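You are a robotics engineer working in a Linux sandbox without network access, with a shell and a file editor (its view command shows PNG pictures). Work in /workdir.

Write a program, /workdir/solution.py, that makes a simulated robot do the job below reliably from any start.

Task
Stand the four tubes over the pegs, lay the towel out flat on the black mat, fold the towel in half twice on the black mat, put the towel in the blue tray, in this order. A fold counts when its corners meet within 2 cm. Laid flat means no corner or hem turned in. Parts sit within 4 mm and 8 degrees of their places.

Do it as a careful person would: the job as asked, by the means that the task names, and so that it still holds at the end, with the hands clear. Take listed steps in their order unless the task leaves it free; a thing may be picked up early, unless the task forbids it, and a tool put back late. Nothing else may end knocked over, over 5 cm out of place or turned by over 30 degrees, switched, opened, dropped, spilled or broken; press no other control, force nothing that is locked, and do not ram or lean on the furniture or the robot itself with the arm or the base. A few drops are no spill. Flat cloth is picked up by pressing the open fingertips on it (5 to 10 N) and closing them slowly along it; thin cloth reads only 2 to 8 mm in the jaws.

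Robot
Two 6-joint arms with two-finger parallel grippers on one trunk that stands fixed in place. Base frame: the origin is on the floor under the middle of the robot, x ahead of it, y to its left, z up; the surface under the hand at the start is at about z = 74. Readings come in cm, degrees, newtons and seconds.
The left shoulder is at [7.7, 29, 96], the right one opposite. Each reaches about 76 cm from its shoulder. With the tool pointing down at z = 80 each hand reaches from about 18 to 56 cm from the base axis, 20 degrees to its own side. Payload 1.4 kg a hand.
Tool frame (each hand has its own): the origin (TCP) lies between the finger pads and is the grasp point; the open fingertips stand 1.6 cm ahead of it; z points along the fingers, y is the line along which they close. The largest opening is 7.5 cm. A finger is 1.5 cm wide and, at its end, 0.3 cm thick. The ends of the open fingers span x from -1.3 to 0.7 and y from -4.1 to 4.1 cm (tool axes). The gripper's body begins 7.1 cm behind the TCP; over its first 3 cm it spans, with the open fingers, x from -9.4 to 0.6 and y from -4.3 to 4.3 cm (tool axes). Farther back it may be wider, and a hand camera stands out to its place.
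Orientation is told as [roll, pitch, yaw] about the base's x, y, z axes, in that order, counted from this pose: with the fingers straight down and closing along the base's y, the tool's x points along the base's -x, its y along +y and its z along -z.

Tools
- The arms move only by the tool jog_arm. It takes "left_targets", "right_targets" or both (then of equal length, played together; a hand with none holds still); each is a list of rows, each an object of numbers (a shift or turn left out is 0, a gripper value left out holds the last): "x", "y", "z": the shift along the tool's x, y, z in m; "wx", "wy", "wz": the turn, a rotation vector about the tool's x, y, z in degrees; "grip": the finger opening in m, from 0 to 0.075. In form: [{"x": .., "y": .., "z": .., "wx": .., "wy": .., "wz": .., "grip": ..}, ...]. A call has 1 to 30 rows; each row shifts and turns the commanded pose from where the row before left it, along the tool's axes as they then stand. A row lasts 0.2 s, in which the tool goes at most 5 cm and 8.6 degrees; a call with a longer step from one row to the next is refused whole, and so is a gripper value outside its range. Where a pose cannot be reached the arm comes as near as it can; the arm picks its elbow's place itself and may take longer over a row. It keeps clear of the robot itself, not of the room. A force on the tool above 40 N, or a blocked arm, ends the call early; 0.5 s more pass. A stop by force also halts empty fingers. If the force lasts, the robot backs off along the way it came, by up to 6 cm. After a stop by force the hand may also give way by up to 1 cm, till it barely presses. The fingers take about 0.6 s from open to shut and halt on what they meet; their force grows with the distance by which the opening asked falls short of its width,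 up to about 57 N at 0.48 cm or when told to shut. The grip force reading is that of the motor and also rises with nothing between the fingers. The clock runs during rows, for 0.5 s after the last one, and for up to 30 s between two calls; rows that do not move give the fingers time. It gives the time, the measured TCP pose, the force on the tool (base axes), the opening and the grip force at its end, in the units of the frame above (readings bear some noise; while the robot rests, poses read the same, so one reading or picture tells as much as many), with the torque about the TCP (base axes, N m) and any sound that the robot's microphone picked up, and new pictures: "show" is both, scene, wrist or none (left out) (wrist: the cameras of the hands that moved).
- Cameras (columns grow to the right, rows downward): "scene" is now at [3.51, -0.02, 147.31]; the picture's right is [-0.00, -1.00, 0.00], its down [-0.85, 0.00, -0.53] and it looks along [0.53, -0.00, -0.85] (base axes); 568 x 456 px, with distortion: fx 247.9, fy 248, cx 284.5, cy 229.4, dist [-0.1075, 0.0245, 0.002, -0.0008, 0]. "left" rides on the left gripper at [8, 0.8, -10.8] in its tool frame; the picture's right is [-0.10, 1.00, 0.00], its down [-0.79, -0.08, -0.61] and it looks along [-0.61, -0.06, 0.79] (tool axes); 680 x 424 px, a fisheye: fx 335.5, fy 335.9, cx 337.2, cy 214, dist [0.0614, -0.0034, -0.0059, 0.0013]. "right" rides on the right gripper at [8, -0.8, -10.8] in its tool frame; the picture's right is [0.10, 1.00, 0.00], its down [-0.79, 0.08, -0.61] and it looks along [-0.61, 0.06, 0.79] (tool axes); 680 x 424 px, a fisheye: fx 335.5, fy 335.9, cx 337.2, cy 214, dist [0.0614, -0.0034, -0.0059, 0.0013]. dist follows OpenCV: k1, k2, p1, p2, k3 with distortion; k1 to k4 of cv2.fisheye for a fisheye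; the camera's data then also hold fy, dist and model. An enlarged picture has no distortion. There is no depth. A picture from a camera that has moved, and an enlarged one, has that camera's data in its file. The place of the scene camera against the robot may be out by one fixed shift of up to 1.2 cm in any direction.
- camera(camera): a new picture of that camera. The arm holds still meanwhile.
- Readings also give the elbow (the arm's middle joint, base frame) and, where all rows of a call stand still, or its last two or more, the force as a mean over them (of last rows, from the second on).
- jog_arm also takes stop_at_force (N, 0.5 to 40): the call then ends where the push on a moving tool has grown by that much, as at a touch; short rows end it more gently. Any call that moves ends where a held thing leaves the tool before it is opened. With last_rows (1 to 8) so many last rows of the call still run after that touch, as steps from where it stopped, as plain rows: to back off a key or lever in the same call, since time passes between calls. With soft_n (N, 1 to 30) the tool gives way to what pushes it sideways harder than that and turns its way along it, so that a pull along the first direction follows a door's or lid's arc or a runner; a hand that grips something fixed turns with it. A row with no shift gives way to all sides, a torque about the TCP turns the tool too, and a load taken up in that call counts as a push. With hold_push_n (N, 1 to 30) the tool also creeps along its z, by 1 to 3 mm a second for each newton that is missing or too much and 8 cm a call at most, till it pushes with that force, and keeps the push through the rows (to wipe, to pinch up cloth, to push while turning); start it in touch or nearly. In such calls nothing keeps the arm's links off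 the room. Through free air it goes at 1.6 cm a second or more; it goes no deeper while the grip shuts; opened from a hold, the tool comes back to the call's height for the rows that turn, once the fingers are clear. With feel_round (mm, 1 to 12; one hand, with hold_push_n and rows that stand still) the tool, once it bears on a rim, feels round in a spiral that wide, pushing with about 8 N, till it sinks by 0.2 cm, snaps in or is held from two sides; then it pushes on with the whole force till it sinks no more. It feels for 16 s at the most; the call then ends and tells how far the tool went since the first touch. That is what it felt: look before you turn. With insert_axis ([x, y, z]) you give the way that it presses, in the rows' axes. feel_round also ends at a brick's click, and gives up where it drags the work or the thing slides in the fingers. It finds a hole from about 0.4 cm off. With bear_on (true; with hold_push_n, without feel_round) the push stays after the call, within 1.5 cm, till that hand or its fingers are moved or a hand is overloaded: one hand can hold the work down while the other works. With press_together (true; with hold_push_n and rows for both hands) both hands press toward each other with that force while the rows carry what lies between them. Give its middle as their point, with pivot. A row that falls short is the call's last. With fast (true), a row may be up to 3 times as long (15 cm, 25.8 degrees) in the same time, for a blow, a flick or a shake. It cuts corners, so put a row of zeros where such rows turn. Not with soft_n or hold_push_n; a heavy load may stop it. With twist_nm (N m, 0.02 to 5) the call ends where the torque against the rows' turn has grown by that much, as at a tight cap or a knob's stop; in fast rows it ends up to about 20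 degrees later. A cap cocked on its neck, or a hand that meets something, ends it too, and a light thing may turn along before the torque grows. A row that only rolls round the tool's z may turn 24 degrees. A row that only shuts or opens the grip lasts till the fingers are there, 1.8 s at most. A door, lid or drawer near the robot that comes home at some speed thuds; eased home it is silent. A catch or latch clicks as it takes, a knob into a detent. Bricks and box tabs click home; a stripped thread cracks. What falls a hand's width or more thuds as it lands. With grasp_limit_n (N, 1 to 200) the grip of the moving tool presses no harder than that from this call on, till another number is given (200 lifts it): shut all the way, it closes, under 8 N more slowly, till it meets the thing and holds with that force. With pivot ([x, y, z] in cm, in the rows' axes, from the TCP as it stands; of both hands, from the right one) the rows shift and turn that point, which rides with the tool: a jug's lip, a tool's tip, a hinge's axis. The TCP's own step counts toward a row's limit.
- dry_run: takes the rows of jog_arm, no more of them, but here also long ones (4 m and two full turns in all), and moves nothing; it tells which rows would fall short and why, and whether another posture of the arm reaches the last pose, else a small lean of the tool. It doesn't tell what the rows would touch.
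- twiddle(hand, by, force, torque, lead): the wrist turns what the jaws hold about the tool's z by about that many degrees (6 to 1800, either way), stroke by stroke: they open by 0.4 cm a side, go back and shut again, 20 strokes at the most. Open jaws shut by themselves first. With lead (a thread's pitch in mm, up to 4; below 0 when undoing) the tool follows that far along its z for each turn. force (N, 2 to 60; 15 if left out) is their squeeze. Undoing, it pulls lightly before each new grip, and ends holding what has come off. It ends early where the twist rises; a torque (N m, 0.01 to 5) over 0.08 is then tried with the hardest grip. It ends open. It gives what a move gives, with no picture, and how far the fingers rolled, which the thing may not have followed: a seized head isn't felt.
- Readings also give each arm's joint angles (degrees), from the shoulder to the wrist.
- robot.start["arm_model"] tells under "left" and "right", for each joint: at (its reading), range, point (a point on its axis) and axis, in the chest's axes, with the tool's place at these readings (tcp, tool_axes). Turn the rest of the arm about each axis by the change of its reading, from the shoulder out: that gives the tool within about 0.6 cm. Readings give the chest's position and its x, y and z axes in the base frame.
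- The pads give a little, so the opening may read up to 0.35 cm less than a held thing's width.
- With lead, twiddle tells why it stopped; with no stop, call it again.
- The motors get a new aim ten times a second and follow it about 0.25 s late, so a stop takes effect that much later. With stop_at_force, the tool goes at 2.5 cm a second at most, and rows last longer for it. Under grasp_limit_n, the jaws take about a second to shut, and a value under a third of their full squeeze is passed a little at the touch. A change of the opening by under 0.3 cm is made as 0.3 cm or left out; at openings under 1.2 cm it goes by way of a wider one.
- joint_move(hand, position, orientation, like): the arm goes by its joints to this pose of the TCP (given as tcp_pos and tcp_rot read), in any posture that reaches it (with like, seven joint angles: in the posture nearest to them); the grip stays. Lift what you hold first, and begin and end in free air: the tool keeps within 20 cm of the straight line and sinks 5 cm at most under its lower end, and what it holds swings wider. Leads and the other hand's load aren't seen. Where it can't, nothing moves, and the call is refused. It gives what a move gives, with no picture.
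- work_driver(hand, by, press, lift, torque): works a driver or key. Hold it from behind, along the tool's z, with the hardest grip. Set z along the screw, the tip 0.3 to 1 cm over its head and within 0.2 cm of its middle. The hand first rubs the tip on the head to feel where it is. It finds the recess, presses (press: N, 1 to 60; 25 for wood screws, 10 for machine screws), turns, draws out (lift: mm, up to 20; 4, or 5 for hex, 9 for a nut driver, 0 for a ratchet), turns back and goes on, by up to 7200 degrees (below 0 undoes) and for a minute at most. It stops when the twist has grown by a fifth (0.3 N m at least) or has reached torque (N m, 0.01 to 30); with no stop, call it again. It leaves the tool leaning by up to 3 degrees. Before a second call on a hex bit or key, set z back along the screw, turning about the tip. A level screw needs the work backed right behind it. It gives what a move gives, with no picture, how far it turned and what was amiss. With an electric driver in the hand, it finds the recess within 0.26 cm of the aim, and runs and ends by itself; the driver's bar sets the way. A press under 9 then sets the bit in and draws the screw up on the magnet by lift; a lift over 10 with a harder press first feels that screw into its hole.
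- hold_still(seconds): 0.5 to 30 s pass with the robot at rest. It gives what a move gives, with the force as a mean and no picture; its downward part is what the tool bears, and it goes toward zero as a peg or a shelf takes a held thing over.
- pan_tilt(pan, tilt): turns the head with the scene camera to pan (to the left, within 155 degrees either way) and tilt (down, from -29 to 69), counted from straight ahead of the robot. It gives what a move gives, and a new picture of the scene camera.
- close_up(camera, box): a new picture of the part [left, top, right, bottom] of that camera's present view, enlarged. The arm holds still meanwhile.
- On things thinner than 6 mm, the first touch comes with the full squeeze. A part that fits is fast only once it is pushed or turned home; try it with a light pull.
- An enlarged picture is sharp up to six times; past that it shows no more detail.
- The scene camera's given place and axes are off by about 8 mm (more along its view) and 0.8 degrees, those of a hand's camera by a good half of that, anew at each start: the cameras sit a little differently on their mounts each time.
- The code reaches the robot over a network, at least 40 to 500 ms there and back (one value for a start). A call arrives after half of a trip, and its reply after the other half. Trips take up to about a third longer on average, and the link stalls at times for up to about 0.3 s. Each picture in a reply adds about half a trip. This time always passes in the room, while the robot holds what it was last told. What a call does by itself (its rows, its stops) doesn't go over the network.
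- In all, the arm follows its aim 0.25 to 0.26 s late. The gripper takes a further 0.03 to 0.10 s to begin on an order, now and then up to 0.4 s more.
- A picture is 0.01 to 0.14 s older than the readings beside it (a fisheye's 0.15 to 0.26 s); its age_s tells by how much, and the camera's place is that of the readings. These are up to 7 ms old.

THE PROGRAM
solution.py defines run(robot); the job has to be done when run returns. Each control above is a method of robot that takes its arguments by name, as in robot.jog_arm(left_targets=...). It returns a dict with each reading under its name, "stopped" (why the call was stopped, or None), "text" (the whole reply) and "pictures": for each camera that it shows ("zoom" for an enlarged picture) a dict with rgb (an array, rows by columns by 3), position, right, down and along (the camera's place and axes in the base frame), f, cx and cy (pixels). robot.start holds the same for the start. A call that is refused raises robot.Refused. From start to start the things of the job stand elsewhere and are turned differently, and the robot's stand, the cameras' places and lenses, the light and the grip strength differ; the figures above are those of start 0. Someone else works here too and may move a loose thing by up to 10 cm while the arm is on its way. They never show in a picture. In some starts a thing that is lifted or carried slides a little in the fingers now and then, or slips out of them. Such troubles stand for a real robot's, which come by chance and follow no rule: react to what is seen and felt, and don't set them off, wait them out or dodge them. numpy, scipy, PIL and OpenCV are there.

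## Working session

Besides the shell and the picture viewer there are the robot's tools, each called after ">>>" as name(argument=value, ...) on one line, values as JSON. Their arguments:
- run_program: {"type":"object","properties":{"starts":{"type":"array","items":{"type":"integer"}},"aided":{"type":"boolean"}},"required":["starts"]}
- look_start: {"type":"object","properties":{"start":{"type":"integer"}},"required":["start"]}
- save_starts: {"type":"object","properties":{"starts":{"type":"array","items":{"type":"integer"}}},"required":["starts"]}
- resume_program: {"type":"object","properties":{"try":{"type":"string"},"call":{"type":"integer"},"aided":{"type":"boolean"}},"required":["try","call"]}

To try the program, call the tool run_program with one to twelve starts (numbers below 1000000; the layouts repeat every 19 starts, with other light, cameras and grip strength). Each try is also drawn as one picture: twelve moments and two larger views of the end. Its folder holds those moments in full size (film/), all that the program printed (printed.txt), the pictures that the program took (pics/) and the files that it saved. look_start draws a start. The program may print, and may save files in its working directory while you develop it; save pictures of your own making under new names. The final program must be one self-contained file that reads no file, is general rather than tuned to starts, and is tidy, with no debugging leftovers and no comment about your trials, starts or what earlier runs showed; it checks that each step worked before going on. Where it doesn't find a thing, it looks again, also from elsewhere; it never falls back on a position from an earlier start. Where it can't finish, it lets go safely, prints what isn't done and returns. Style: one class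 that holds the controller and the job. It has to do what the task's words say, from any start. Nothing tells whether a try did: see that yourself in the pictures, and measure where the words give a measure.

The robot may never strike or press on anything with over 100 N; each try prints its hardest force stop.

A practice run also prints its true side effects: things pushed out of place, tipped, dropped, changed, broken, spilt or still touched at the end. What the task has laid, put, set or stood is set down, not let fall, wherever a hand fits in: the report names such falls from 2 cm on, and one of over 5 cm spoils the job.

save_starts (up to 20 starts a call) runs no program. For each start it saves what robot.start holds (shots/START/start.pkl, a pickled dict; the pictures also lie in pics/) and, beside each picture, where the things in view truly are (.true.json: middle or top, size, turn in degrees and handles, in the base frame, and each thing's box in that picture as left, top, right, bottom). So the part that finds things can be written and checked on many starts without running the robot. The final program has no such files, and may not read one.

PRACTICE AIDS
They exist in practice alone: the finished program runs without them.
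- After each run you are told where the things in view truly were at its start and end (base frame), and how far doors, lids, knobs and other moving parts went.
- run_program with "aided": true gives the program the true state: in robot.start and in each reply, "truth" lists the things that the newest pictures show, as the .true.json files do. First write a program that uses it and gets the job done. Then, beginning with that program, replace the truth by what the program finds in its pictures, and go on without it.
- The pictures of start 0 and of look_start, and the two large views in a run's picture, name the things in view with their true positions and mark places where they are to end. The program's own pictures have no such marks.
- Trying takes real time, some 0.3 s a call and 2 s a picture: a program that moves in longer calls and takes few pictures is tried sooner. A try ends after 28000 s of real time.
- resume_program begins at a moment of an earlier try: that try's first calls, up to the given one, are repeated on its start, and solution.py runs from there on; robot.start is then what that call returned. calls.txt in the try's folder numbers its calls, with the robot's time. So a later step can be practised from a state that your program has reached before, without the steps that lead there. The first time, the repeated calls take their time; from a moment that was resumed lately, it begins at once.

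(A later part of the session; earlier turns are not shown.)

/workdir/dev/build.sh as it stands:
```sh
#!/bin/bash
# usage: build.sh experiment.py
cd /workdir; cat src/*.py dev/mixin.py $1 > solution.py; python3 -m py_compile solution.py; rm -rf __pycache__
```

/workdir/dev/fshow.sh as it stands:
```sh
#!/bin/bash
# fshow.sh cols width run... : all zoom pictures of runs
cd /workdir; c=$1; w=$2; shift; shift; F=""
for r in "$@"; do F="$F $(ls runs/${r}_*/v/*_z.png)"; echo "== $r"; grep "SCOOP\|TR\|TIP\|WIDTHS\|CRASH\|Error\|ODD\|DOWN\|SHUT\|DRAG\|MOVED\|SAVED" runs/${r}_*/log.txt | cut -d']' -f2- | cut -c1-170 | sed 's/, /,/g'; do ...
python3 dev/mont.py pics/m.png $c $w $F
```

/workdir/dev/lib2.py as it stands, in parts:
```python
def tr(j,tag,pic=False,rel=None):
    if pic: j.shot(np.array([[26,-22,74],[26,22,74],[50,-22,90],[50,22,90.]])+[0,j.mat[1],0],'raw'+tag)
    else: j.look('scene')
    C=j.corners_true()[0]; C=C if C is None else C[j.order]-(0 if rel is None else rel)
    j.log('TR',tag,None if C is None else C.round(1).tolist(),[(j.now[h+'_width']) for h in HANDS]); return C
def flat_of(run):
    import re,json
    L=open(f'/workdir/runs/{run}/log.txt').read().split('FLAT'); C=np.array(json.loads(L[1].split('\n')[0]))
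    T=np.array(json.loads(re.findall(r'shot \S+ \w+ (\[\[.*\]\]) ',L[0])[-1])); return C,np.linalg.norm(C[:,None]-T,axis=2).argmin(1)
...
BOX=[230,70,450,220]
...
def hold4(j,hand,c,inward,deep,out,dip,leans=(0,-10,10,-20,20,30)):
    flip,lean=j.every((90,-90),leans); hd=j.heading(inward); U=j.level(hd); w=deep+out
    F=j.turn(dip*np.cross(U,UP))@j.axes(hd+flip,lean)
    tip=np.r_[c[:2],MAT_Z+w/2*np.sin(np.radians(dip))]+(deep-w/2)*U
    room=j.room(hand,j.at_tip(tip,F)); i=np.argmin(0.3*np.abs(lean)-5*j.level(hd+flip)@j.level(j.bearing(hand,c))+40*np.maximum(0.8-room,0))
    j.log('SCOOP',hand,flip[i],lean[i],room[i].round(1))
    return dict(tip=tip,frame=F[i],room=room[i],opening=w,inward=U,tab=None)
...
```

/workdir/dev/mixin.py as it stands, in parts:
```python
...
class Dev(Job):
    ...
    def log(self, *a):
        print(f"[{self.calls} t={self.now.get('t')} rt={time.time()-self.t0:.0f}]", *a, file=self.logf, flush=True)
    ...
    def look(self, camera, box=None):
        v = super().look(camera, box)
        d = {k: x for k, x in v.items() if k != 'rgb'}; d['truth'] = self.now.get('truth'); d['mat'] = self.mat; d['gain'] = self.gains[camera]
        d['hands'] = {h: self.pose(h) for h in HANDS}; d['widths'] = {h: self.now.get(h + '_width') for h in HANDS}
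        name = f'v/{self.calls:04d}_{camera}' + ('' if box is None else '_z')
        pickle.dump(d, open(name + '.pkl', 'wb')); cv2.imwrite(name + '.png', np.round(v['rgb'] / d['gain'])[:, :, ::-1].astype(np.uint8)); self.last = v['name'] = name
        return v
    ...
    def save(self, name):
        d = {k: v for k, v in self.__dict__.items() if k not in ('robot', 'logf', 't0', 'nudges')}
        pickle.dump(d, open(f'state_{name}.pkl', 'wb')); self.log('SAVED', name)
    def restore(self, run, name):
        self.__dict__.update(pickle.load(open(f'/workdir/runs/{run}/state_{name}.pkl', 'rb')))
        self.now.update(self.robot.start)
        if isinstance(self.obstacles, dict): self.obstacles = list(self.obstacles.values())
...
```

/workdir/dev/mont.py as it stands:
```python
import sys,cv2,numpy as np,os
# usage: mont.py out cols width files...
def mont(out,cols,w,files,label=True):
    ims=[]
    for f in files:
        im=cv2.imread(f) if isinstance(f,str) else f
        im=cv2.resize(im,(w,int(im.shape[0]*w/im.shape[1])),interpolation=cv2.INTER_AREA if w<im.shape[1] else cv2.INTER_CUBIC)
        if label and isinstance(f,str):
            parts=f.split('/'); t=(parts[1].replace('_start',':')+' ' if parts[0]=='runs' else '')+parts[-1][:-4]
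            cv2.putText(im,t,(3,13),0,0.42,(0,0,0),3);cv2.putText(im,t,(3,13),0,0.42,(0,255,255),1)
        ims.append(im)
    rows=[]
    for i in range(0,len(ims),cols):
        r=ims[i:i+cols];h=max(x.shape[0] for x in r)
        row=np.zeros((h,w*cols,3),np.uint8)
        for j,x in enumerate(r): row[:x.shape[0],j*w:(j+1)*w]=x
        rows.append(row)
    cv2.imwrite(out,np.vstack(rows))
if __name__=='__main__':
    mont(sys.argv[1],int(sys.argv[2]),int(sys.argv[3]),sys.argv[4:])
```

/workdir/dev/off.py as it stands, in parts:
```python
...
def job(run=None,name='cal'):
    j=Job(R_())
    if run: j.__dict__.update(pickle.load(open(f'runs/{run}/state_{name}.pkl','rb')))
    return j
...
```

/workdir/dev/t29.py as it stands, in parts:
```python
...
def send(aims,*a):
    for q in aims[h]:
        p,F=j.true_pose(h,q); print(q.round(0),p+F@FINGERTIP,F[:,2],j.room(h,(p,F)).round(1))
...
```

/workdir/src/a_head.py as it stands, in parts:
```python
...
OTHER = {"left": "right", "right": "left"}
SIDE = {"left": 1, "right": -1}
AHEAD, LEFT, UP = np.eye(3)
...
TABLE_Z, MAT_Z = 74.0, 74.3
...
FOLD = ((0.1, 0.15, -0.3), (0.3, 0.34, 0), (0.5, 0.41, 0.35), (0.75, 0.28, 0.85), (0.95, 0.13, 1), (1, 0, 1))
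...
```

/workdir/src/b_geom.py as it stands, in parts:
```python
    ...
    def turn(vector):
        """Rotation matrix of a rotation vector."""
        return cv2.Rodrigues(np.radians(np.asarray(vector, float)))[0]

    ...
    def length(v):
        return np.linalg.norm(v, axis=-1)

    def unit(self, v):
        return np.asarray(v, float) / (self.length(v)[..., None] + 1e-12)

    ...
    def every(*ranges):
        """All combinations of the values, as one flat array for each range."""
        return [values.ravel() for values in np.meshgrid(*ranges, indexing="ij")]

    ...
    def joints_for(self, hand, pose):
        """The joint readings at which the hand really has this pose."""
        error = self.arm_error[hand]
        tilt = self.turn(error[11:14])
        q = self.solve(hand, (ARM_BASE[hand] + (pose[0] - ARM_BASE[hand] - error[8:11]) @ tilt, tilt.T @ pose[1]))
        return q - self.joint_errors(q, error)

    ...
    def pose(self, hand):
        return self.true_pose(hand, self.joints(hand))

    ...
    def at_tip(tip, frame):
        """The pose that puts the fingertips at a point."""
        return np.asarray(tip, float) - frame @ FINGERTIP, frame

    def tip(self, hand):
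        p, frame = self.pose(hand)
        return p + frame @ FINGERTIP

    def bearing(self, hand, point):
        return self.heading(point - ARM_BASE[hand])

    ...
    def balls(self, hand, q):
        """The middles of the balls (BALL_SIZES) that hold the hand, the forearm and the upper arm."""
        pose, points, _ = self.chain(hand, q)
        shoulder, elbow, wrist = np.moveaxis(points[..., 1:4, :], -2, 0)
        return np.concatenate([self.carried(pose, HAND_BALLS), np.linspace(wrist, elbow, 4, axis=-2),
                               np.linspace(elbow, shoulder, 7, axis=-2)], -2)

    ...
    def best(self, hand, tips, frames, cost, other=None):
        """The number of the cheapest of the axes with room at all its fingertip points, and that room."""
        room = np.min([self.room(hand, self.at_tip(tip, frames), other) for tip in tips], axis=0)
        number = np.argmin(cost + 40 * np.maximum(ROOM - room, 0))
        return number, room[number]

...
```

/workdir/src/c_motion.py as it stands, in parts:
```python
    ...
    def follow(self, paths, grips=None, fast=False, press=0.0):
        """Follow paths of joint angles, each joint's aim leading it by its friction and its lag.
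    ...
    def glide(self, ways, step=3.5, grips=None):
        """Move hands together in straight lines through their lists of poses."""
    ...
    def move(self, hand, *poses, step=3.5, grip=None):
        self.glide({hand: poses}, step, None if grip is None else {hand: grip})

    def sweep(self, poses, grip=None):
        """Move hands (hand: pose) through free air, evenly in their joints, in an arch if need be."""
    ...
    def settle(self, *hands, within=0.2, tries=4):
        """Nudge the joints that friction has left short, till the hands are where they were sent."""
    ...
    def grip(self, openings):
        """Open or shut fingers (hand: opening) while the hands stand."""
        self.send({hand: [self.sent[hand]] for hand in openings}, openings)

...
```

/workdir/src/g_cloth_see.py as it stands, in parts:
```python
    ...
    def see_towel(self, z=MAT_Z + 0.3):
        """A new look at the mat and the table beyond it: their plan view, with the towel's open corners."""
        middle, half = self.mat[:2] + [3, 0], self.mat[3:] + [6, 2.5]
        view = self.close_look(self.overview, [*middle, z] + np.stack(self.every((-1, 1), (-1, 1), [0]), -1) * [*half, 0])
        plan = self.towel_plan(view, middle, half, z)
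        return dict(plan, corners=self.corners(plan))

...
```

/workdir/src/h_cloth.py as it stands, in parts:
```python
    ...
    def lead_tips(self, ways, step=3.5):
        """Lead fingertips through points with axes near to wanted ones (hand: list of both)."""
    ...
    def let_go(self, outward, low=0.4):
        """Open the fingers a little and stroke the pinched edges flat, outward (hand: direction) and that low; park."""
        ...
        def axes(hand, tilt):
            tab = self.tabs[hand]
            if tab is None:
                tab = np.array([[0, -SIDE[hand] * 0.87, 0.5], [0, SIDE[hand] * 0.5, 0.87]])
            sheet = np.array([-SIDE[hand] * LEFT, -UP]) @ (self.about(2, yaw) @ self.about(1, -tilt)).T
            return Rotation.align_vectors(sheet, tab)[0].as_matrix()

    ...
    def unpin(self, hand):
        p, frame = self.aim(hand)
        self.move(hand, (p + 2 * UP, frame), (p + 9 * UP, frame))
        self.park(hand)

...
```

```bash
cd /workdir; for r in 068 080 085 086 091; do echo == $r; grep -h "TR\|SHUT\|TIP\|SCOOP" runs/${r}_start45/log.txt| cut -d']' -f2- | sed 's/, /,/g' | cut -c1-150; done; ls dev/e3*.py; tail -n 12 dev/e33.py; python3 dev/mont.py pics/m.png 4 400 runs/087_start45/v/*_z.png runs/080_start45/v/*_z.png
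```

```text
== 068
 TR start [[28.5,18.6,74.9],[29.4,-15.1,74.9],[28.2,19.0,75.9],[28.8,-13.9,76.1]] [(1.5,0.1),(1.52,0.0)]
 SHUT [-0.43  0.49 -0.28]
 TR lift [[-3.2,31.5,-1.5],[-1.9,-0.0,1.5],[-5.3,30.5,-1.3],[-0.9,0.9,3.1]] [(0.0,46.2),(0.28,60.2)]
 TR top [[-7.9,17.2,-12.0],[-1.9,0.0,1.5],[-10.0,16.2,-11.7],[-0.8,1.1,2.9]] [(0.0,45.8),(0.28,59.8)]
 TR low [[-3.8,3.8,-3.7],[-1.9,0.2,1.6],[-5.9,2.8,-3.5],[-1.3,1.4,3.1]] [(0.0,45.7),(0.28,60.1)]
 TR end [[-2.6,2.3,-1.5],[-1.8,0.2,1.5],[-4.8,1.3,-1.3],[-1.1,1.4,2.9]] [(0.0,45.9),(0.28,60.1)]
 TIP [ 2.5  -2.58  1.85]
 TR end [[-0.1,-0.3,0.4],[0.7,-2.4,3.4],[-2.3,-1.3,0.6],[1.4,-1.2,4.8]] [(0.0,45.9),(0.28,60.1)]
 TR open [[-0.2,-0.3,0.3],[-0.1,-3.8,1.8],[-2.4,-1.4,0.6],[0.3,-3.3,3.1]] [(0.0,45.9),(1.46,0.1)]
 TR wiped [[-0.2,-0.3,0.3],[0.2,1.1,1.4],[-2.3,-1.3,0.8],[-0.3,1.9,0.1]] [(0.0,46.0),(1.46,0.1)]
== 080
 TR start [[-0.3,33.3,0.6],[0.6,-0.4,0.6],[-0.6,33.7,1.6],[-0.0,0.8,1.8]] [1.5,1.52]
 TR [[28.5,18.6,74.9],[29.4,-15.1,74.9],[28.2,19.0,75.9],[28.8,-13.9,76.1]]
 SCOOP left -90 lean 10 tilts 20 10 rooms -0.4 0.7
 SHUT [ 0.15  0.43 -0.05] [-1.52  0.34 -0.06] [-0.42  0.52  0.17] 0.2 11.9
 TR shut [[-0.9,33.7,0.6],[0.8,1.0,1.0],[-1.2,34.1,1.6],[-0.2,1.6,1.8]] [0.2,1.52]
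 TR top [[-7.3,16.9,-13.1],[0.2,-0.1,0.3],[-7.6,17.3,-12.1],[-1.1,-0.3,1.1]] [0.2,1.52]
 TIP [0.12 0.08 0.07]
 TR end [[-0.1,-0.1,0.3],[1.4,-0.8,1.9],[-0.5,0.5,1.2],[0.3,-1.9,2.6]] [0.2,1.52]
 TR done [[-0.2,-0.1,0.2],[0.5,-0.0,1.4],[-0.9,0.5,0.6],[-1.3,-0.9,0.6]] [2.0,1.52]
== 085
 TR start [[-0.3,33.3,0.6],[0.6,-0.4,0.6],[-0.6,33.7,1.6],[-0.0,0.8,1.8]] [1.5,1.52]
 SCOOP right -90 0 2.8
 SHUT [ 0.33  0.66 -0.37] 0.2 59.7
 TR lift [[-2.9,30.6,-5.1],[-0.1,-0.1,0.9],[-3.5,31.0,-4.1],[-0.0,1.6,2.7]] [1.5,0.2]
 SCOOP left 90 0 3.4
 SHUT [ 0.36 -0.46 -0.27] 0.26 21.2
 TR lift [[-0.0,0.2,0.7],[-1.9,-31.0,-4.4],[-0.0,0.2,2.3],[-2.6,-29.4,-3.2]] [0.26,2.5]
== 086
 TR start [[-0.3,33.3,0.6],[0.6,-0.4,0.6],[-0.6,33.7,1.6],[-0.0,0.8,1.8]] [1.5,1.52]
 SCOOP right -90 0 2.5
== 091
 TR start [[-0.3,33.3,0.6],[0.6,-0.4,0.6],[-0.6,33.7,1.6],[-0.0,0.8,1.8]] [1.5,1.52]
 SCOOP right -90 0 3.8
 SHUT [-0.46  0.19  0.05] 0.24 59.9
 TR lift [[-3.5,30.6,-5.2],[-3.0,-0.4,0.1],[-5.2,30.1,-4.7],[-3.0,0.9,1.9]] [1.5,0.24]
 SCOOP left 90 0 3.7
 SHUT [-0.31 -0.   -0.37] 0.38 16.1
 TR lift [[-2.0,1.5,-3.9],[-1.3,-31.2,-4.1],[-4.6,1.4,0.6],[-2.3,-30.3,-3.2]] [0.16,2.54]
dev/e3.py
dev/e30.py
dev/e31.py
dev/e32.py
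dev/e33.py
dev/e34.py
dev/e35.py
dev/e36.py
dev/e37.py
dev/e38.py
    ws=np.r_[np.arange(w-0.33,0.8,-0.33),0,0]; j.send({h:[j.sent[h]]*len(ws) for h in holds},dict.fromkeys(holds,ws))
    j.tabs.update({h:H['tab'] for h,H in holds.items()})
    for h,H in holds.items(): j.log('SHUT',j.tip(h)-H['tip'],j.now[h+'_width'],j.now[h+'_gripper_force'],F())
    j.glide({h:[j.at_tip(j.tip(h)+2*UP,H['frame'])] for h,H in holds.items()},step=1.5)
def foldC(j,h,a,b,ref,inset=1.3,bulge=-6,lift=1,step=2,when=(0,.3,.75,1),shape=FOLD):
    along=j.unit(b-a); H=hold3(j,h,a-inset*AHEAD,along,2.6,0.8,dip=2); pinch5(j,{h:H}); way=b-inset*AHEAD-2.2*along-H['tip']; way[2]=0; L=j.length(way); j.look(h,[220,90,460,250])
    Q=[(H['tip']+s*way+max(lift*z*L,1.4)*UP+bulge*np.interp(s,when,[0,1,1,0])*AHEAD,j.turn(t*10*np.cross(UP,along))@H['frame']) for s,z,t in shape]
    j.lead_tips({h:Q[:3]},step); tr(j,'top',1,ref); j.lead_tips({h:Q[3:4]},step); tr(j,'low',1,ref); j.lead_tips({h:Q[4:]},step); tr(j,'end',1,ref); j.let_go({h:along},1.1); tr(j,'wiped',0,ref); j.see_towel()
def main(j):
    run='065_start45'; j.restore(run,'fold1'); C,j.order=flat_of(run); A=tr(j,'start'); A[:,2]=MAT_Z; k=j.run_no-76
    l,r=creases(j,j.see_towel())
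    foldC(j,'right',r,l,A[0],**[dict(),dict(bulge=0),dict(bulge=-10,lift=0.9)][k])
```

View /workdir/pics/m.png

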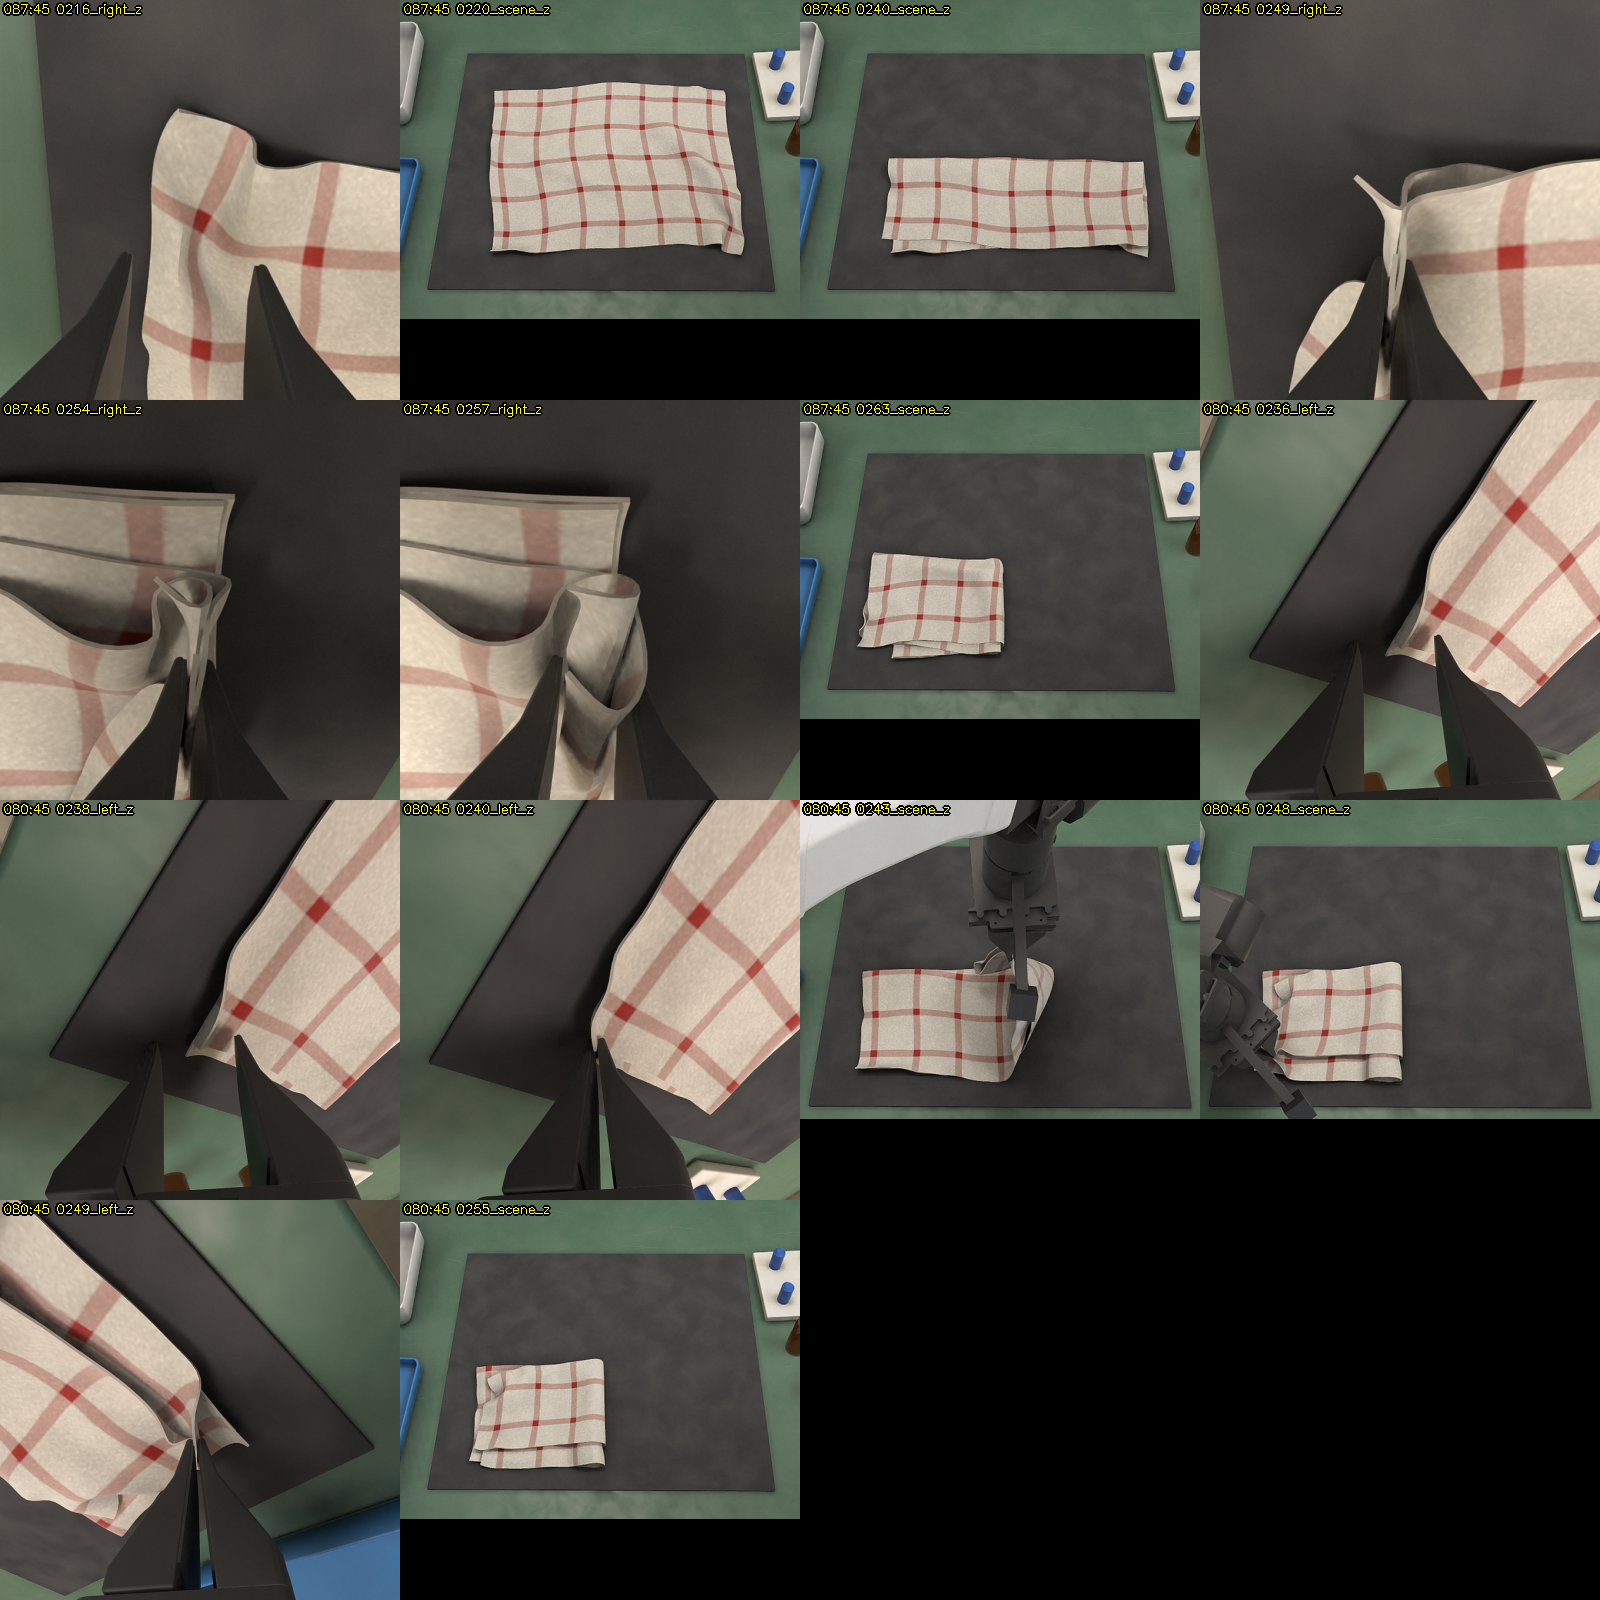

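```bash
cd /workdir; cat >> dev/lib2.py <<'E'

def pin2(j,h,spot,other,force=15,z=0.3):
    heading,lean=j.every(j.bearing(h,spot)+np.arange(-60,61,20),range(0,41,10))
    frames,cost=j.axes(heading,lean),0.3*np.abs(lean)+0.1*np.abs(heading-heading.mean())
    i,room=j.best(h,[spot,spot+8*UP],frames,cost,other); F=frames[i]; j.log('SCOOP pin',heading[i].round(),lean[i],room.round(1))
    j.sweep({h:j.at_tip(spot+7*UP,F)},grip=0); j.move(h,j.at_tip(spot+2*UP,F),step=2.5); j.settle(h)
    j.move(h,j.at_tip(spot+z*UP,F),step=0.7); j.follow({h:[j.goal[h]]},press=force); j.log('DOWN pin',j.tip(h)-spot)
def shut(j,holds,force):
    above=lambda z:{h:j.at_tip(H['tip']+z*UP,H['frame']) for h,H in holds.items()}; w=max(H['opening'] for H in holds.values())
    j.sweep(above(7),grip=w); j.glide({h:[p] for h,p in above(1.4).items()},step=2.5); j.settle(*holds,within=0.25,tries=3)
    j.glide({h:[p] for h,p in above(0).items()},step=0.7); j.follow({h:[j.goal[h]] for h in holds},press=force); a={h:j.tip(h)-H['tip'] for h,H in holds.items()}
    ws=np.r_[np.arange(w-0.33,0.8,-0.33),0,0]
    try: j.send({h:[j.sent[h]]*len(ws) for h in holds},dict.fromkeys(holds,ws))
    except Blocked: j.log('SHUT alarm'); j.grip(dict.fromkeys(holds,0))
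    j.tabs.update({h:H['tab'] for h,H in holds.items()})
    for h,H in holds.items(): j.log('SHUT',a[h],j.tip(h)-H['tip'],j.now[h+'_width'],j.now[h+'_gripper_force'])
def fold2b(j,start,end,ref,a=3,deep=3.8,out=0.8,dip=3,force=10,pin=15,where=17,bulge=5,short=3.6,tilt=20,wipe=1.0,h='right'):
    along=j.unit(end-start); ahead=np.cross(UP,along)*SIDE[h]; o=OTHER[h]
    H=hold4(j,h,start+a*ahead,along,deep,out,dip,leans=(10,0,20,30))
    if pin: pin2(j,o,start+where*along+a*ahead,j.at_tip(H['tip'],H['frame']),pin); tr(j,'pin',0,ref)
    shut(j,{h:H},force); tr(j,'shut',0,ref); j.log('TIP',j.tip(h)-start); p=np.r_[j.tip(h)[:2],MAT_Z]
    if pin: j.log('DOWN pin',j.tip(o)-(start+where*along+a*ahead)); j.unpin(o)
    j.move(h,j.at_tip(p+2.5*UP+along,H['frame']),step=1.5); j.look(h,BOX); tr(j,'lift',0,j.tip(h))
    way=end+a*ahead-short*along-p; way[2]=0; L=j.length(way)
    P=[(p+s*way+max(z*L,1.4)*UP+bulge*np.interp(s,[0,.3,.75,1],[0,1,1,0])*ahead,j.turn(t*tilt*np.cross(UP,along))@H['frame']) for s,z,t in FOLD]
    j.lead_tips({h:P},2); j.settle(h); j.log('TIP',j.tip(h)-end,j.pose(h)[1][:,2]); tr(j,'end',0,end); j.look(h,BOX)
    j.let_go({h:along},wipe); tr(j,'wiped',0,end); j.see_towel(tag='fold2')
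E
cat dev/lib2.py > dev/e39.py; cat >> dev/e39.py <<'E'
def main(j):
    run='065_start45'; j.restore(run,'fold1'); C,j.order=flat_of(run); A=tr(j,'start'); B=A.copy(); B[:,2]=MAT_Z; k=j.run_no-92
    fold2b(j,B[1],B[0],A,**[dict(),dict(dip=5.5),dict(dip=1,pin=20)][k]); j.save('fold2')
E
dev/build.sh dev/e39.py
```

```text
(no output)
```

>>> resume_program(try="065_start45", call=227, aided=true)

```text
start 45: the program ran to its end; ended at 411 s after 11 calls; force stops 0; side effects: gc cloth is still touched; picture: runs/092_start45/film.png
truly, at the start (base frame, cm): peg drainer middle [55.0, -24.6, 76.5], turned -86.0 degrees; rinsed tube middle [61.5, -34.4, 77.3], turned -159.0 degrees; rinsed tube middle [44.9, -22.8, 77.3], turned 165.0 degrees; rinsed tube middle [37.8, -25.8, 77.3], turned -52.0 degrees; rinsed tube middle [35.7, -33.3, 77.3], turned -124.0 degrees; towel middle [55.4, 40.7, 75.9], its own corners [[50.9, 46.1, 77.2], [50.3, 31.8, 74.5], [63.6, 32.1, 74.5], [62.6, 49.1, 74.8]], 30% lying open; black mat top [43.0, 3.5, 74.3], turned -90.0 degrees; tray top [33.5, 39.2, 74.4], turned -93.0 degrees; blue tray middle [33.5, 39.2, 75.1], turned -93.0 degrees; low tub middle [55.8, 40.6, 76.0], turned -88.0 degrees
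truly, at the end (base frame, cm): peg drainer middle [55.0, -24.6, 76.5], turned -86.0 degrees; rinsed tube middle [61.5, -34.4, 77.3], turned -159.0 degrees; rinsed tube middle [44.9, -22.8, 77.3], turned 165.0 degrees; rinsed tube middle [37.8, -25.8, 77.3], turned -52.0 degrees; rinsed tube middle [35.7, -33.3, 77.3], turned -124.0 degrees; towel middle [35.2, 2.9, 74.6], its own corners [[30.2, -14.5, 74.9], [29.1, 19.2, 74.9], [28.8, 19.6, 75.9], [29.7, -13.3, 76.1]], 54% lying open; black mat top [43.0, 3.5, 74.3], turned -90.0 degrees; tray top [33.5, 39.2, 74.4], turned -93.0 degrees; blue tray middle [33.5, 39.2, 75.1], turned -93.0 degrees; low tub middle [55.8, 40.6, 76.0], turned -88.0 degrees
CRASH Blocked('a pose was out of reach')
```

>>> resume_program(try="065_start45", call=227, aided=true)

```text
start 45: the program ran to its end; ended at 455 s after 34 calls; force stops 0; side effects: none; picture: runs/093_start45/film.png
truly, at the start (base frame, cm): peg drainer middle [55.0, -24.6, 76.5], turned -86.0 degrees; rinsed tube middle [61.5, -34.4, 77.3], turned -159.0 degrees; rinsed tube middle [44.9, -22.8, 77.3], turned 165.0 degrees; rinsed tube middle [37.8, -25.8, 77.3], turned -52.0 degrees; rinsed tube middle [35.7, -33.3, 77.3], turned -124.0 degrees; towel middle [55.4, 40.7, 75.9], its own corners [[50.9, 46.1, 77.2], [50.3, 31.8, 74.5], [63.6, 32.1, 74.5], [62.6, 49.1, 74.8]], 30% lying open; black mat top [43.0, 3.5, 74.3], turned -90.0 degrees; tray top [33.5, 39.2, 74.4], turned -93.0 degrees; blue tray middle [33.5, 39.2, 75.1], turned -93.0 degrees; low tub middle [55.8, 40.6, 76.0], turned -88.0 degrees
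truly, at the end (base frame, cm): peg drainer middle [55.0, -24.6, 76.5], turned -86.0 degrees; rinsed tube middle [61.5, -34.4, 77.3], turned -159.0 degrees; rinsed tube middle [44.9, -22.8, 77.3], turned 165.0 degrees; rinsed tube middle [37.8, -25.8, 77.3], turned -52.0 degrees; rinsed tube middle [35.7, -33.3, 77.3], turned -124.0 degrees; towel middle [35.0, 11.4, 74.9], its own corners [[29.5, 18.4, 75.4], [29.1, 19.1, 74.4], [28.2, 19.4, 74.5], [28.6, 19.7, 74.6]], 27% lying open; black mat top [43.0, 3.5, 74.3], turned -90.0 degrees; tray top [33.5, 39.2, 74.4], turned -93.0 degrees; blue tray middle [33.5, 39.2, 75.1], turned -93.0 degrees; low tub middle [55.8, 40.6, 76.0], turned -88.0 degrees
```

>>> resume_program(try="065_start45", call=227, aided=true)

```text
start 45: the program ran to its end; ended at 409 s after 9 calls; force stops 0; side effects: gc cloth is still touched; picture: runs/094_start45/film.png
truly, at the start (base frame, cm): peg drainer middle [55.0, -24.6, 76.5], turned -86.0 degrees; rinsed tube middle [61.5, -34.4, 77.3], turned -159.0 degrees; rinsed tube middle [44.9, -22.8, 77.3], turned 165.0 degrees; rinsed tube middle [37.8, -25.8, 77.3], turned -52.0 degrees; rinsed tube middle [35.7, -33.3, 77.3], turned -124.0 degrees; towel middle [55.4, 40.7, 75.9], its own corners [[50.9, 46.1, 77.2], [50.3, 31.8, 74.5], [63.6, 32.1, 74.5], [62.6, 49.1, 74.8]], 30% lying open; black mat top [43.0, 3.5, 74.3], turned -90.0 degrees; tray top [33.5, 39.2, 74.4], turned -93.0 degrees; blue tray middle [33.5, 39.2, 75.1], turned -93.0 degrees; low tub middle [55.8, 40.6, 76.0], turned -88.0 degrees
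truly, at the end (base frame, cm): peg drainer middle [55.0, -24.6, 76.5], turned -86.0 degrees; rinsed tube middle [61.5, -34.4, 77.3], turned -159.0 degrees; rinsed tube middle [44.9, -22.8, 77.3], turned 165.0 degrees; rinsed tube middle [37.8, -25.8, 77.3], turned -52.0 degrees; rinsed tube middle [35.7, -33.3, 77.3], turned -124.0 degrees; towel middle [35.2, 2.9, 74.6], its own corners [[30.2, -14.5, 74.9], [29.1, 19.2, 74.9], [28.8, 19.6, 75.9], [29.6, -13.3, 76.1]], 54% lying open; black mat top [43.0, 3.5, 74.3], turned -90.0 degrees; tray top [33.5, 39.2, 74.4], turned -93.0 degrees; blue tray middle [33.5, 39.2, 75.1], turned -93.0 degrees; low tub middle [55.8, 40.6, 76.0], turned -88.0 degrees
CRASH Blocked('a pose was out of reach')
```

```bash
cd /workdir; dev/fshow.sh 3 400 092 093 094
```

```text
== 092
 TR start [[28.5,18.6,74.9],[29.4,-15.1,74.9],[28.2,19.0,75.9],[28.8,-13.9,76.1]] [1.5,1.52]
 SCOOP right -90 0 4.2
 SCOOP pin -47.0 40 2.0
 ODD jog_arm {'left hand out of reach,approached as far as the arm can': "row 3 (row 3: the arm would meet the robot's body; short by 2.1 cm and 4.0 degrees)"}
 CRASH Traceback (most recent call last):
]},press=force); j.log('DOWN pin',j.tip(h)-spot)
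== 093
 TR start [[28.5,18.6,74.9],[29.4,-15.1,74.9],[28.2,19.0,75.9],[28.8,-13.9,76.1]] [1.5,1.52]
 SCOOP right -90 0 4.3
 SCOOP pin -47.0 30 2.2
 DOWN pin [-0.54  0.52 -0.04]
 TR pin [[0.0,0.0,0.0],[0.0,0.0,0.0],[0.0,0.0,0.0],[0.0,0.0,0.0]] [0.0,1.52]
 SHUT [-0.27 -0.38 -0.48] [-0.92 -0.15 -0.48] 0.32 12.5
 TR shut [[-0.0,-0.1,-0.1],[-0.7,1.7,-0.5],[-0.0,-0.2,-0.1],[-0.1,0.2,0.3]] [0.0,0.32]
 TIP [ 2.04  1.42 -0.26]
 DOWN pin [-0.49  0.5  -0.07]
 TR lift [[-2.4,31.4,-1.9],[-2.4,0.5,-0.5],[-2.9,31.8,-0.9],[-2.8,0.4,2.1]] [0.0,0.32]
 TIP [ 3.01 -3.52  1.16] [-0.    0.16 -0.99]
 TR end [[-0.1,-0.1,0.2],[0.6,-3.6,0.6],[-0.9,0.2,0.6],[0.3,-1.9,2.8]] [0.0,0.32]
 TR wiped [[-0.1,-0.1,0.1],[0.3,-0.8,1.1],[-1.0,0.2,0.2],[-0.6,0.5,0.3]] [0.0,1.52]
 SAVED fold2
== 094
 TR start [[28.5,18.6,74.9],[29.4,-15.1,74.9],[28.2,19.0,75.9],[28.8,-13.9,76.1]] [1.5,1.52]
 SCOOP right -90 0 4.2
 SCOOP pin -47.0 40 2.0
 ODD jog_arm {'left hand out of reach,approached as far as the arm can': "row 3 (row 3: the arm would meet the robot's body; short by 3.5 cm and 7.0 degrees)"}
 CRASH Traceback (most recent call last):
]},press=force); j.log('DOWN pin',j.tip(h)-spot)ls: cannot access 'runs/092_*/v/*_z.png': No such file or directory
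ls: cannot access 'runs/094_*/v/*_z.png': No such file or directory
```

View /workdir/pics/m.png

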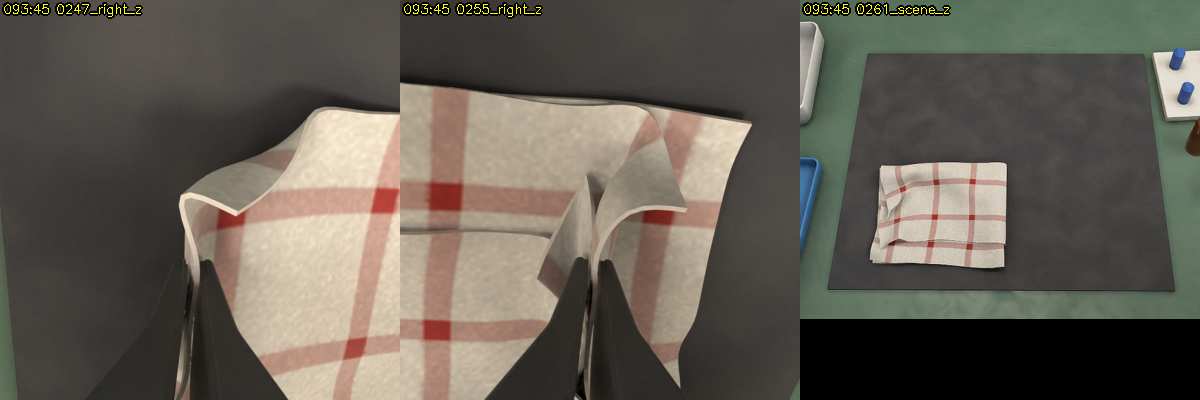

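```bash
cd /workdir; python3 - <<'E'
exec(open('dev/off.py').read())
v=cv2.imread('runs/093_start45/v/0261_scene_z.png'); print(v.shape); h,w=v.shape[:2]
a=v[int(h*.45):int(h*.9),int(w*.12):int(w*.58)]
mont('pics/m.png',2,700,[a,sorted(glob.glob('runs/093_start45/film/*'))[3]])
j=job('065_start45','fold1')
for lean in (30,40):
    P=j.at_tip([31.5,2,74.3],j.axes(-47,lean)); q=j.joints_for('left',P); print(q,j.balls('left',q)[:8].round(1).tolist(),j.room('left',P))
E
```

```text
(453, 568, 3)
[-47.31  26.46 131.89 -10.02   0.35  -0.67] [[31.3, 2.7, 76.3], [30.6, 3.4, 86.3], [22.7, 11.7, 81.3], [27.7, 6.4, 93.1], [25.2, 9.1, 99.1], [21.9, 12.7, 105.9], [18.6, 16.3, 112.8], [15.3, 19.9, 119.6]] 1.672675964684334
[-47.41  25.28 142.69 -29.59   0.56  -0.73] [[31.1, 2.9, 76.3], [29.2, 4.8, 85.9], [22.0, 12.4, 79.0], [25.6, 8.7, 91.9], [22.4, 12.1, 97.2], [19.9, 14.8, 104.7], [17.5, 17.5, 112.3], [15.0, 20.2, 119.9]] 1.5591723147854744
```

View /workdir/pics/m.png

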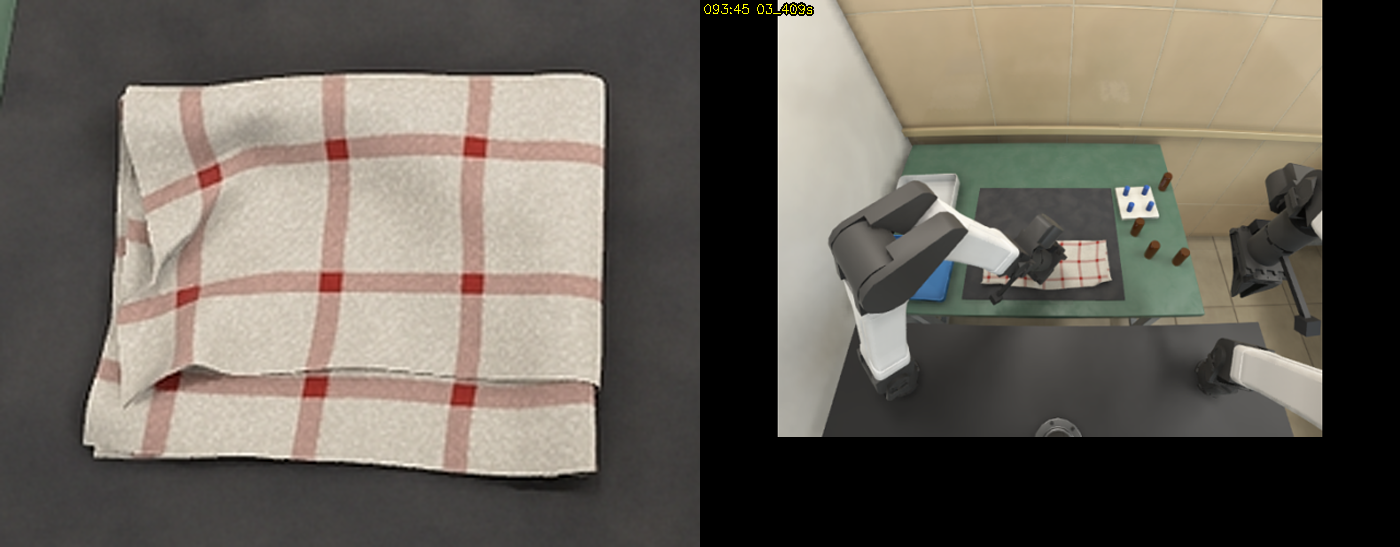

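```bash
cd /workdir; sed -i 's/j.run_no-92/j.run_no-95/; s/\[dict(),dict(dip=5.5),dict(dip=1,pin=20)\]/[dict(where=27,a=2.2,dip=3,deep=4.2),dict(where=27,a=2.2,dip=5.5,deep=4.6),dict(where=27,a=2.2,dip=1,deep=3.8)]/; s/range(0,41,10))\n    frames,cost=j.axes/XX/' dev/e39.py; sed -i 's/heading,lean=j.every(j.bearing(h,spot)+np.arange(-60,61,20),range(0,41,10))/heading,lean=j.every(j.bearing(h,spot)+np.arange(-90,91,15),range(-10,21,10))/' dev/e39.py dev/lib2.py; dev/build.sh dev/e39.py
```

```text
(no output)
```

>>> resume_program(try="065_start45", call=227, aided=true)

```text
start 45: the program ran to its end; ended at 446 s after 30 calls; force stops 0; side effects: none; picture: runs/095_start45/film.png
truly, at the start (base frame, cm): peg drainer middle [55.0, -24.6, 76.5], turned -86.0 degrees; rinsed tube middle [61.5, -34.4, 77.3], turned -159.0 degrees; rinsed tube middle [44.9, -22.8, 77.3], turned 165.0 degrees; rinsed tube middle [37.8, -25.8, 77.3], turned -52.0 degrees; rinsed tube middle [35.7, -33.3, 77.3], turned -124.0 degrees; towel middle [55.4, 40.7, 75.9], its own corners [[50.9, 46.1, 77.2], [50.3, 31.8, 74.5], [63.6, 32.1, 74.5], [62.6, 49.1, 74.8]], 30% lying open; black mat top [43.0, 3.5, 74.3], turned -90.0 degrees; tray top [33.5, 39.2, 74.4], turned -93.0 degrees; blue tray middle [33.5, 39.2, 75.1], turned -93.0 degrees; low tub middle [55.8, 40.6, 76.0], turned -88.0 degrees
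truly, at the end (base frame, cm): peg drainer middle [55.0, -24.6, 76.5], turned -86.0 degrees; rinsed tube middle [61.5, -34.4, 77.3], turned -159.0 degrees; rinsed tube middle [44.9, -22.8, 77.3], turned 165.0 degrees; rinsed tube middle [37.8, -25.8, 77.3], turned -52.0 degrees; rinsed tube middle [35.7, -33.3, 77.3], turned -124.0 degrees; towel middle [34.4, 11.3, 74.9], its own corners [[29.4, 18.1, 76.6], [29.1, 18.8, 74.4], [27.3, 18.6, 74.4], [28.2, 20.0, 74.4]], 27% lying open; black mat top [43.0, 3.5, 74.3], turned -90.0 degrees; tray top [33.5, 39.2, 74.4], turned -93.0 degrees; blue tray middle [33.5, 39.2, 75.1], turned -93.0 degrees; low tub middle [55.8, 40.6, 76.0], turned -88.0 degrees
```

>>> resume_program(try="065_start45", call=227, aided=true)

```text
start 45: the program ran to its end; ended at 450 s after 32 calls; force stops 0; side effects: none; picture: runs/096_start45/film.png
truly, at the start (base frame, cm): peg drainer middle [55.0, -24.6, 76.5], turned -86.0 degrees; rinsed tube middle [61.5, -34.4, 77.3], turned -159.0 degrees; rinsed tube middle [44.9, -22.8, 77.3], turned 165.0 degrees; rinsed tube middle [37.8, -25.8, 77.3], turned -52.0 degrees; rinsed tube middle [35.7, -33.3, 77.3], turned -124.0 degrees; towel middle [55.4, 40.7, 75.9], its own corners [[50.9, 46.1, 77.2], [50.3, 31.8, 74.5], [63.6, 32.1, 74.5], [62.6, 49.1, 74.8]], 30% lying open; black mat top [43.0, 3.5, 74.3], turned -90.0 degrees; tray top [33.5, 39.2, 74.4], turned -93.0 degrees; blue tray middle [33.5, 39.2, 75.1], turned -93.0 degrees; low tub middle [55.8, 40.6, 76.0], turned -88.0 degrees
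truly, at the end (base frame, cm): peg drainer middle [55.0, -24.6, 76.5], turned -86.0 degrees; rinsed tube middle [61.5, -34.4, 77.3], turned -159.0 degrees; rinsed tube middle [44.9, -22.8, 77.3], turned 165.0 degrees; rinsed tube middle [37.8, -25.8, 77.3], turned -52.0 degrees; rinsed tube middle [35.7, -33.3, 77.3], turned -124.0 degrees; towel middle [35.0, 11.3, 74.9], its own corners [[29.6, 17.8, 75.4], [29.1, 19.2, 74.4], [28.2, 19.6, 74.7], [28.8, 19.3, 74.8]], 27% lying open; black mat top [43.0, 3.5, 74.3], turned -90.0 degrees; tray top [33.5, 39.2, 74.4], turned -93.0 degrees; blue tray middle [33.5, 39.2, 75.1], turned -93.0 degrees; low tub middle [55.8, 40.6, 76.0], turned -88.0 degrees
```

>>> resume_program(try="065_start45", call=227, aided=true)

```text
start 45: the program ran to its end; ended at 453 s after 32 calls; force stops 0; side effects: none; picture: runs/097_start45/film.png
truly, at the start (base frame, cm): peg drainer middle [55.0, -24.6, 76.5], turned -86.0 degrees; rinsed tube middle [61.5, -34.4, 77.3], turned -159.0 degrees; rinsed tube middle [44.9, -22.8, 77.3], turned 165.0 degrees; rinsed tube middle [37.8, -25.8, 77.3], turned -52.0 degrees; rinsed tube middle [35.7, -33.3, 77.3], turned -124.0 degrees; towel middle [55.4, 40.7, 75.9], its own corners [[50.9, 46.1, 77.2], [50.3, 31.8, 74.5], [63.6, 32.1, 74.5], [62.6, 49.1, 74.8]], 30% lying open; black mat top [43.0, 3.5, 74.3], turned -90.0 degrees; tray top [33.5, 39.2, 74.4], turned -93.0 degrees; blue tray middle [33.5, 39.2, 75.1], turned -93.0 degrees; low tub middle [55.8, 40.6, 76.0], turned -88.0 degrees
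truly, at the end (base frame, cm): peg drainer middle [55.0, -24.6, 76.5], turned -86.0 degrees; rinsed tube middle [61.5, -34.4, 77.3], turned -159.0 degrees; rinsed tube middle [44.9, -22.8, 77.3], turned 165.0 degrees; rinsed tube middle [37.8, -25.8, 77.3], turned -52.0 degrees; rinsed tube middle [35.7, -33.3, 77.3], turned -124.0 degrees; towel middle [34.4, 12.6, 74.8], its own corners [[28.9, 21.6, 76.4], [29.1, 18.7, 74.4], [27.4, 18.4, 74.8], [27.8, 21.9, 74.4]], 30% lying open; black mat top [43.0, 3.5, 74.3], turned -90.0 degrees; tray top [33.5, 39.2, 74.4], turned -93.0 degrees; blue tray middle [33.5, 39.2, 75.1], turned -93.0 degrees; low tub middle [55.8, 40.6, 76.0], turned -88.0 degrees
```

```bash
cd /workdir; dev/fshow.sh 3 400 095 096 097
```

```text
== 095
 TR start [[28.5,18.6,74.9],[29.4,-15.1,74.9],[28.2,19.0,75.9],[28.8,-13.9,76.1]] [1.5,1.52]
 SCOOP right -90 0 3.5
 SCOOP pin -36.0 0 4.3
 DOWN pin [-0.3   0.34 -0.19]
 TR pin [[-0.1,0.0,0.0],[0.0,0.0,0.0],[-0.0,-0.1,0.0],[0.0,0.0,0.0]] [0.0,1.52]
 SHUT [-0.1  -0.07 -0.45] [-0.21  0.79 -0.46] 0.7 39.5
 TR shut [[0.0,0.0,0.1],[0.1,1.8,-0.5],[-0.0,-0.1,0.0],[1.2,2.0,1.6]] [0.0,0.7]
 TIP [ 1.95  2.54 -0.33]
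 DOWN pin [-0.26  0.27 -0.17]
 TR lift [[-3.0,29.8,-2.5],[-2.0,-0.8,0.1],[-4.4,29.6,-1.9],[-1.3,1.5,3.1]] [0.0,0.68]
 TIP [ 2.31 -3.59  1.22] [-0.    0.12 -0.99]
 TR end [[-0.1,-0.4,0.3],[-0.0,-4.3,1.6],[-1.7,-0.6,0.9],[0.2,-2.4,4.6]] [0.0,0.68]
 TR wiped [[-0.1,-0.4,0.1],[0.2,-1.1,2.3],[-1.9,-0.6,0.1],[-1.0,0.8,0.1]] [0.0,1.48]
 SAVED fold2
== 096
 TR start [[28.5,18.6,74.9],[29.4,-15.1,74.9],[28.2,19.0,75.9],[28.8,-13.9,76.1]] [1.5,1.52]
 SCOOP right -90 0 3.5
 SCOOP pin -36.0 0 4.3
 DOWN pin [-0.3   0.34 -0.19]
 TR pin [[-0.1,0.0,0.0],[0.0,0.0,0.0],[-0.0,-0.1,0.0],[0.0,0.0,0.0]] [0.0,1.52]
 ODD jog_arm {'stopped': 'stopped in row 10 (right hand): the held thing left the tool; the commanded pose is now the measured one','stopped in row 10 (right hand)': 'th
 SHUT alarm
 SHUT [-0.13 -0.24 -0.48] [-0.52 -0.17 -0.23] 0.28 24.3
 TR shut [[-0.1,0.0,0.0],[0.8,0.7,-0.5],[-0.1,0.0,-0.1],[1.1,1.3,0.0]] [0.0,0.28]
 TIP [1.64 1.78 0.03]
 DOWN pin [-0.21  0.24  0.03]
 TR lift [[-2.3,30.8,-2.2],[-1.5,-1.1,-0.2],[-2.7,31.2,-1.3],[-1.4,1.1,1.8]] [0.0,0.26]
 TIP [ 2.25 -3.51  1.3 ] [-0.    0.16 -0.99]
 TR end [[-0.1,0.0,0.3],[0.3,-4.3,1.0],[-0.9,0.4,0.8],[0.2,-2.5,3.1]] [0.0,0.26]
 TR wiped [[-0.1,0.0,0.1],[0.4,-1.4,1.1],[-1.0,0.4,0.4],[-0.4,0.1,0.5]] [0.0,1.46]
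 SAVED fold2
== 097
 TR start [[28.5,18.6,74.9],[29.4,-15.1,74.9],[28.2,19.0,75.9],[28.8,-13.9,76.1]] [1.5,1.52]
 SCOOP right -90 0 3.4
 SCOOP pin -36.0 0 4.3
 DOWN pin [-0.3   0.34 -0.19]
 TR pin [[-0.1,0.0,0.0],[0.0,0.0,0.0],[-0.0,-0.1,0.0],[0.0,0.0,0.0]] [0.0,1.52]
 SHUT [-0.12 -0.22 -0.36] [-0.25  1.05 -0.39] 0.28 60.7
 TR shut [[0.0,0.0,0.1],[-0.1,2.2,-0.5],[-0.0,-0.1,-0.1],[1.6,2.8,1.2]] [0.0,0.28]
 TIP [ 1.91  2.6  -0.35]
 DOWN pin [-0.26  0.27 -0.17]
 TR lift [[-2.9,29.7,-2.4],[-2.0,-0.7,0.3],[-4.3,29.5,-1.7],[-1.0,1.4,3.0]] [0.0,0.28]
 TIP [ 2.34 -3.61  1.29] [-0.    0.09 -1.  ]
 TR end [[-0.1,-0.5,0.3],[0.2,-4.4,1.5],[-1.8,-0.8,0.7],[1.0,-2.4,4.3]] [0.0,0.28]
 TR wiped [[-0.1,-0.5,0.1],[-0.3,2.4,2.1],[-1.8,-0.8,0.5],[-1.4,2.7,0.1]] [0.0,1.48]
 SAVED fold2
```

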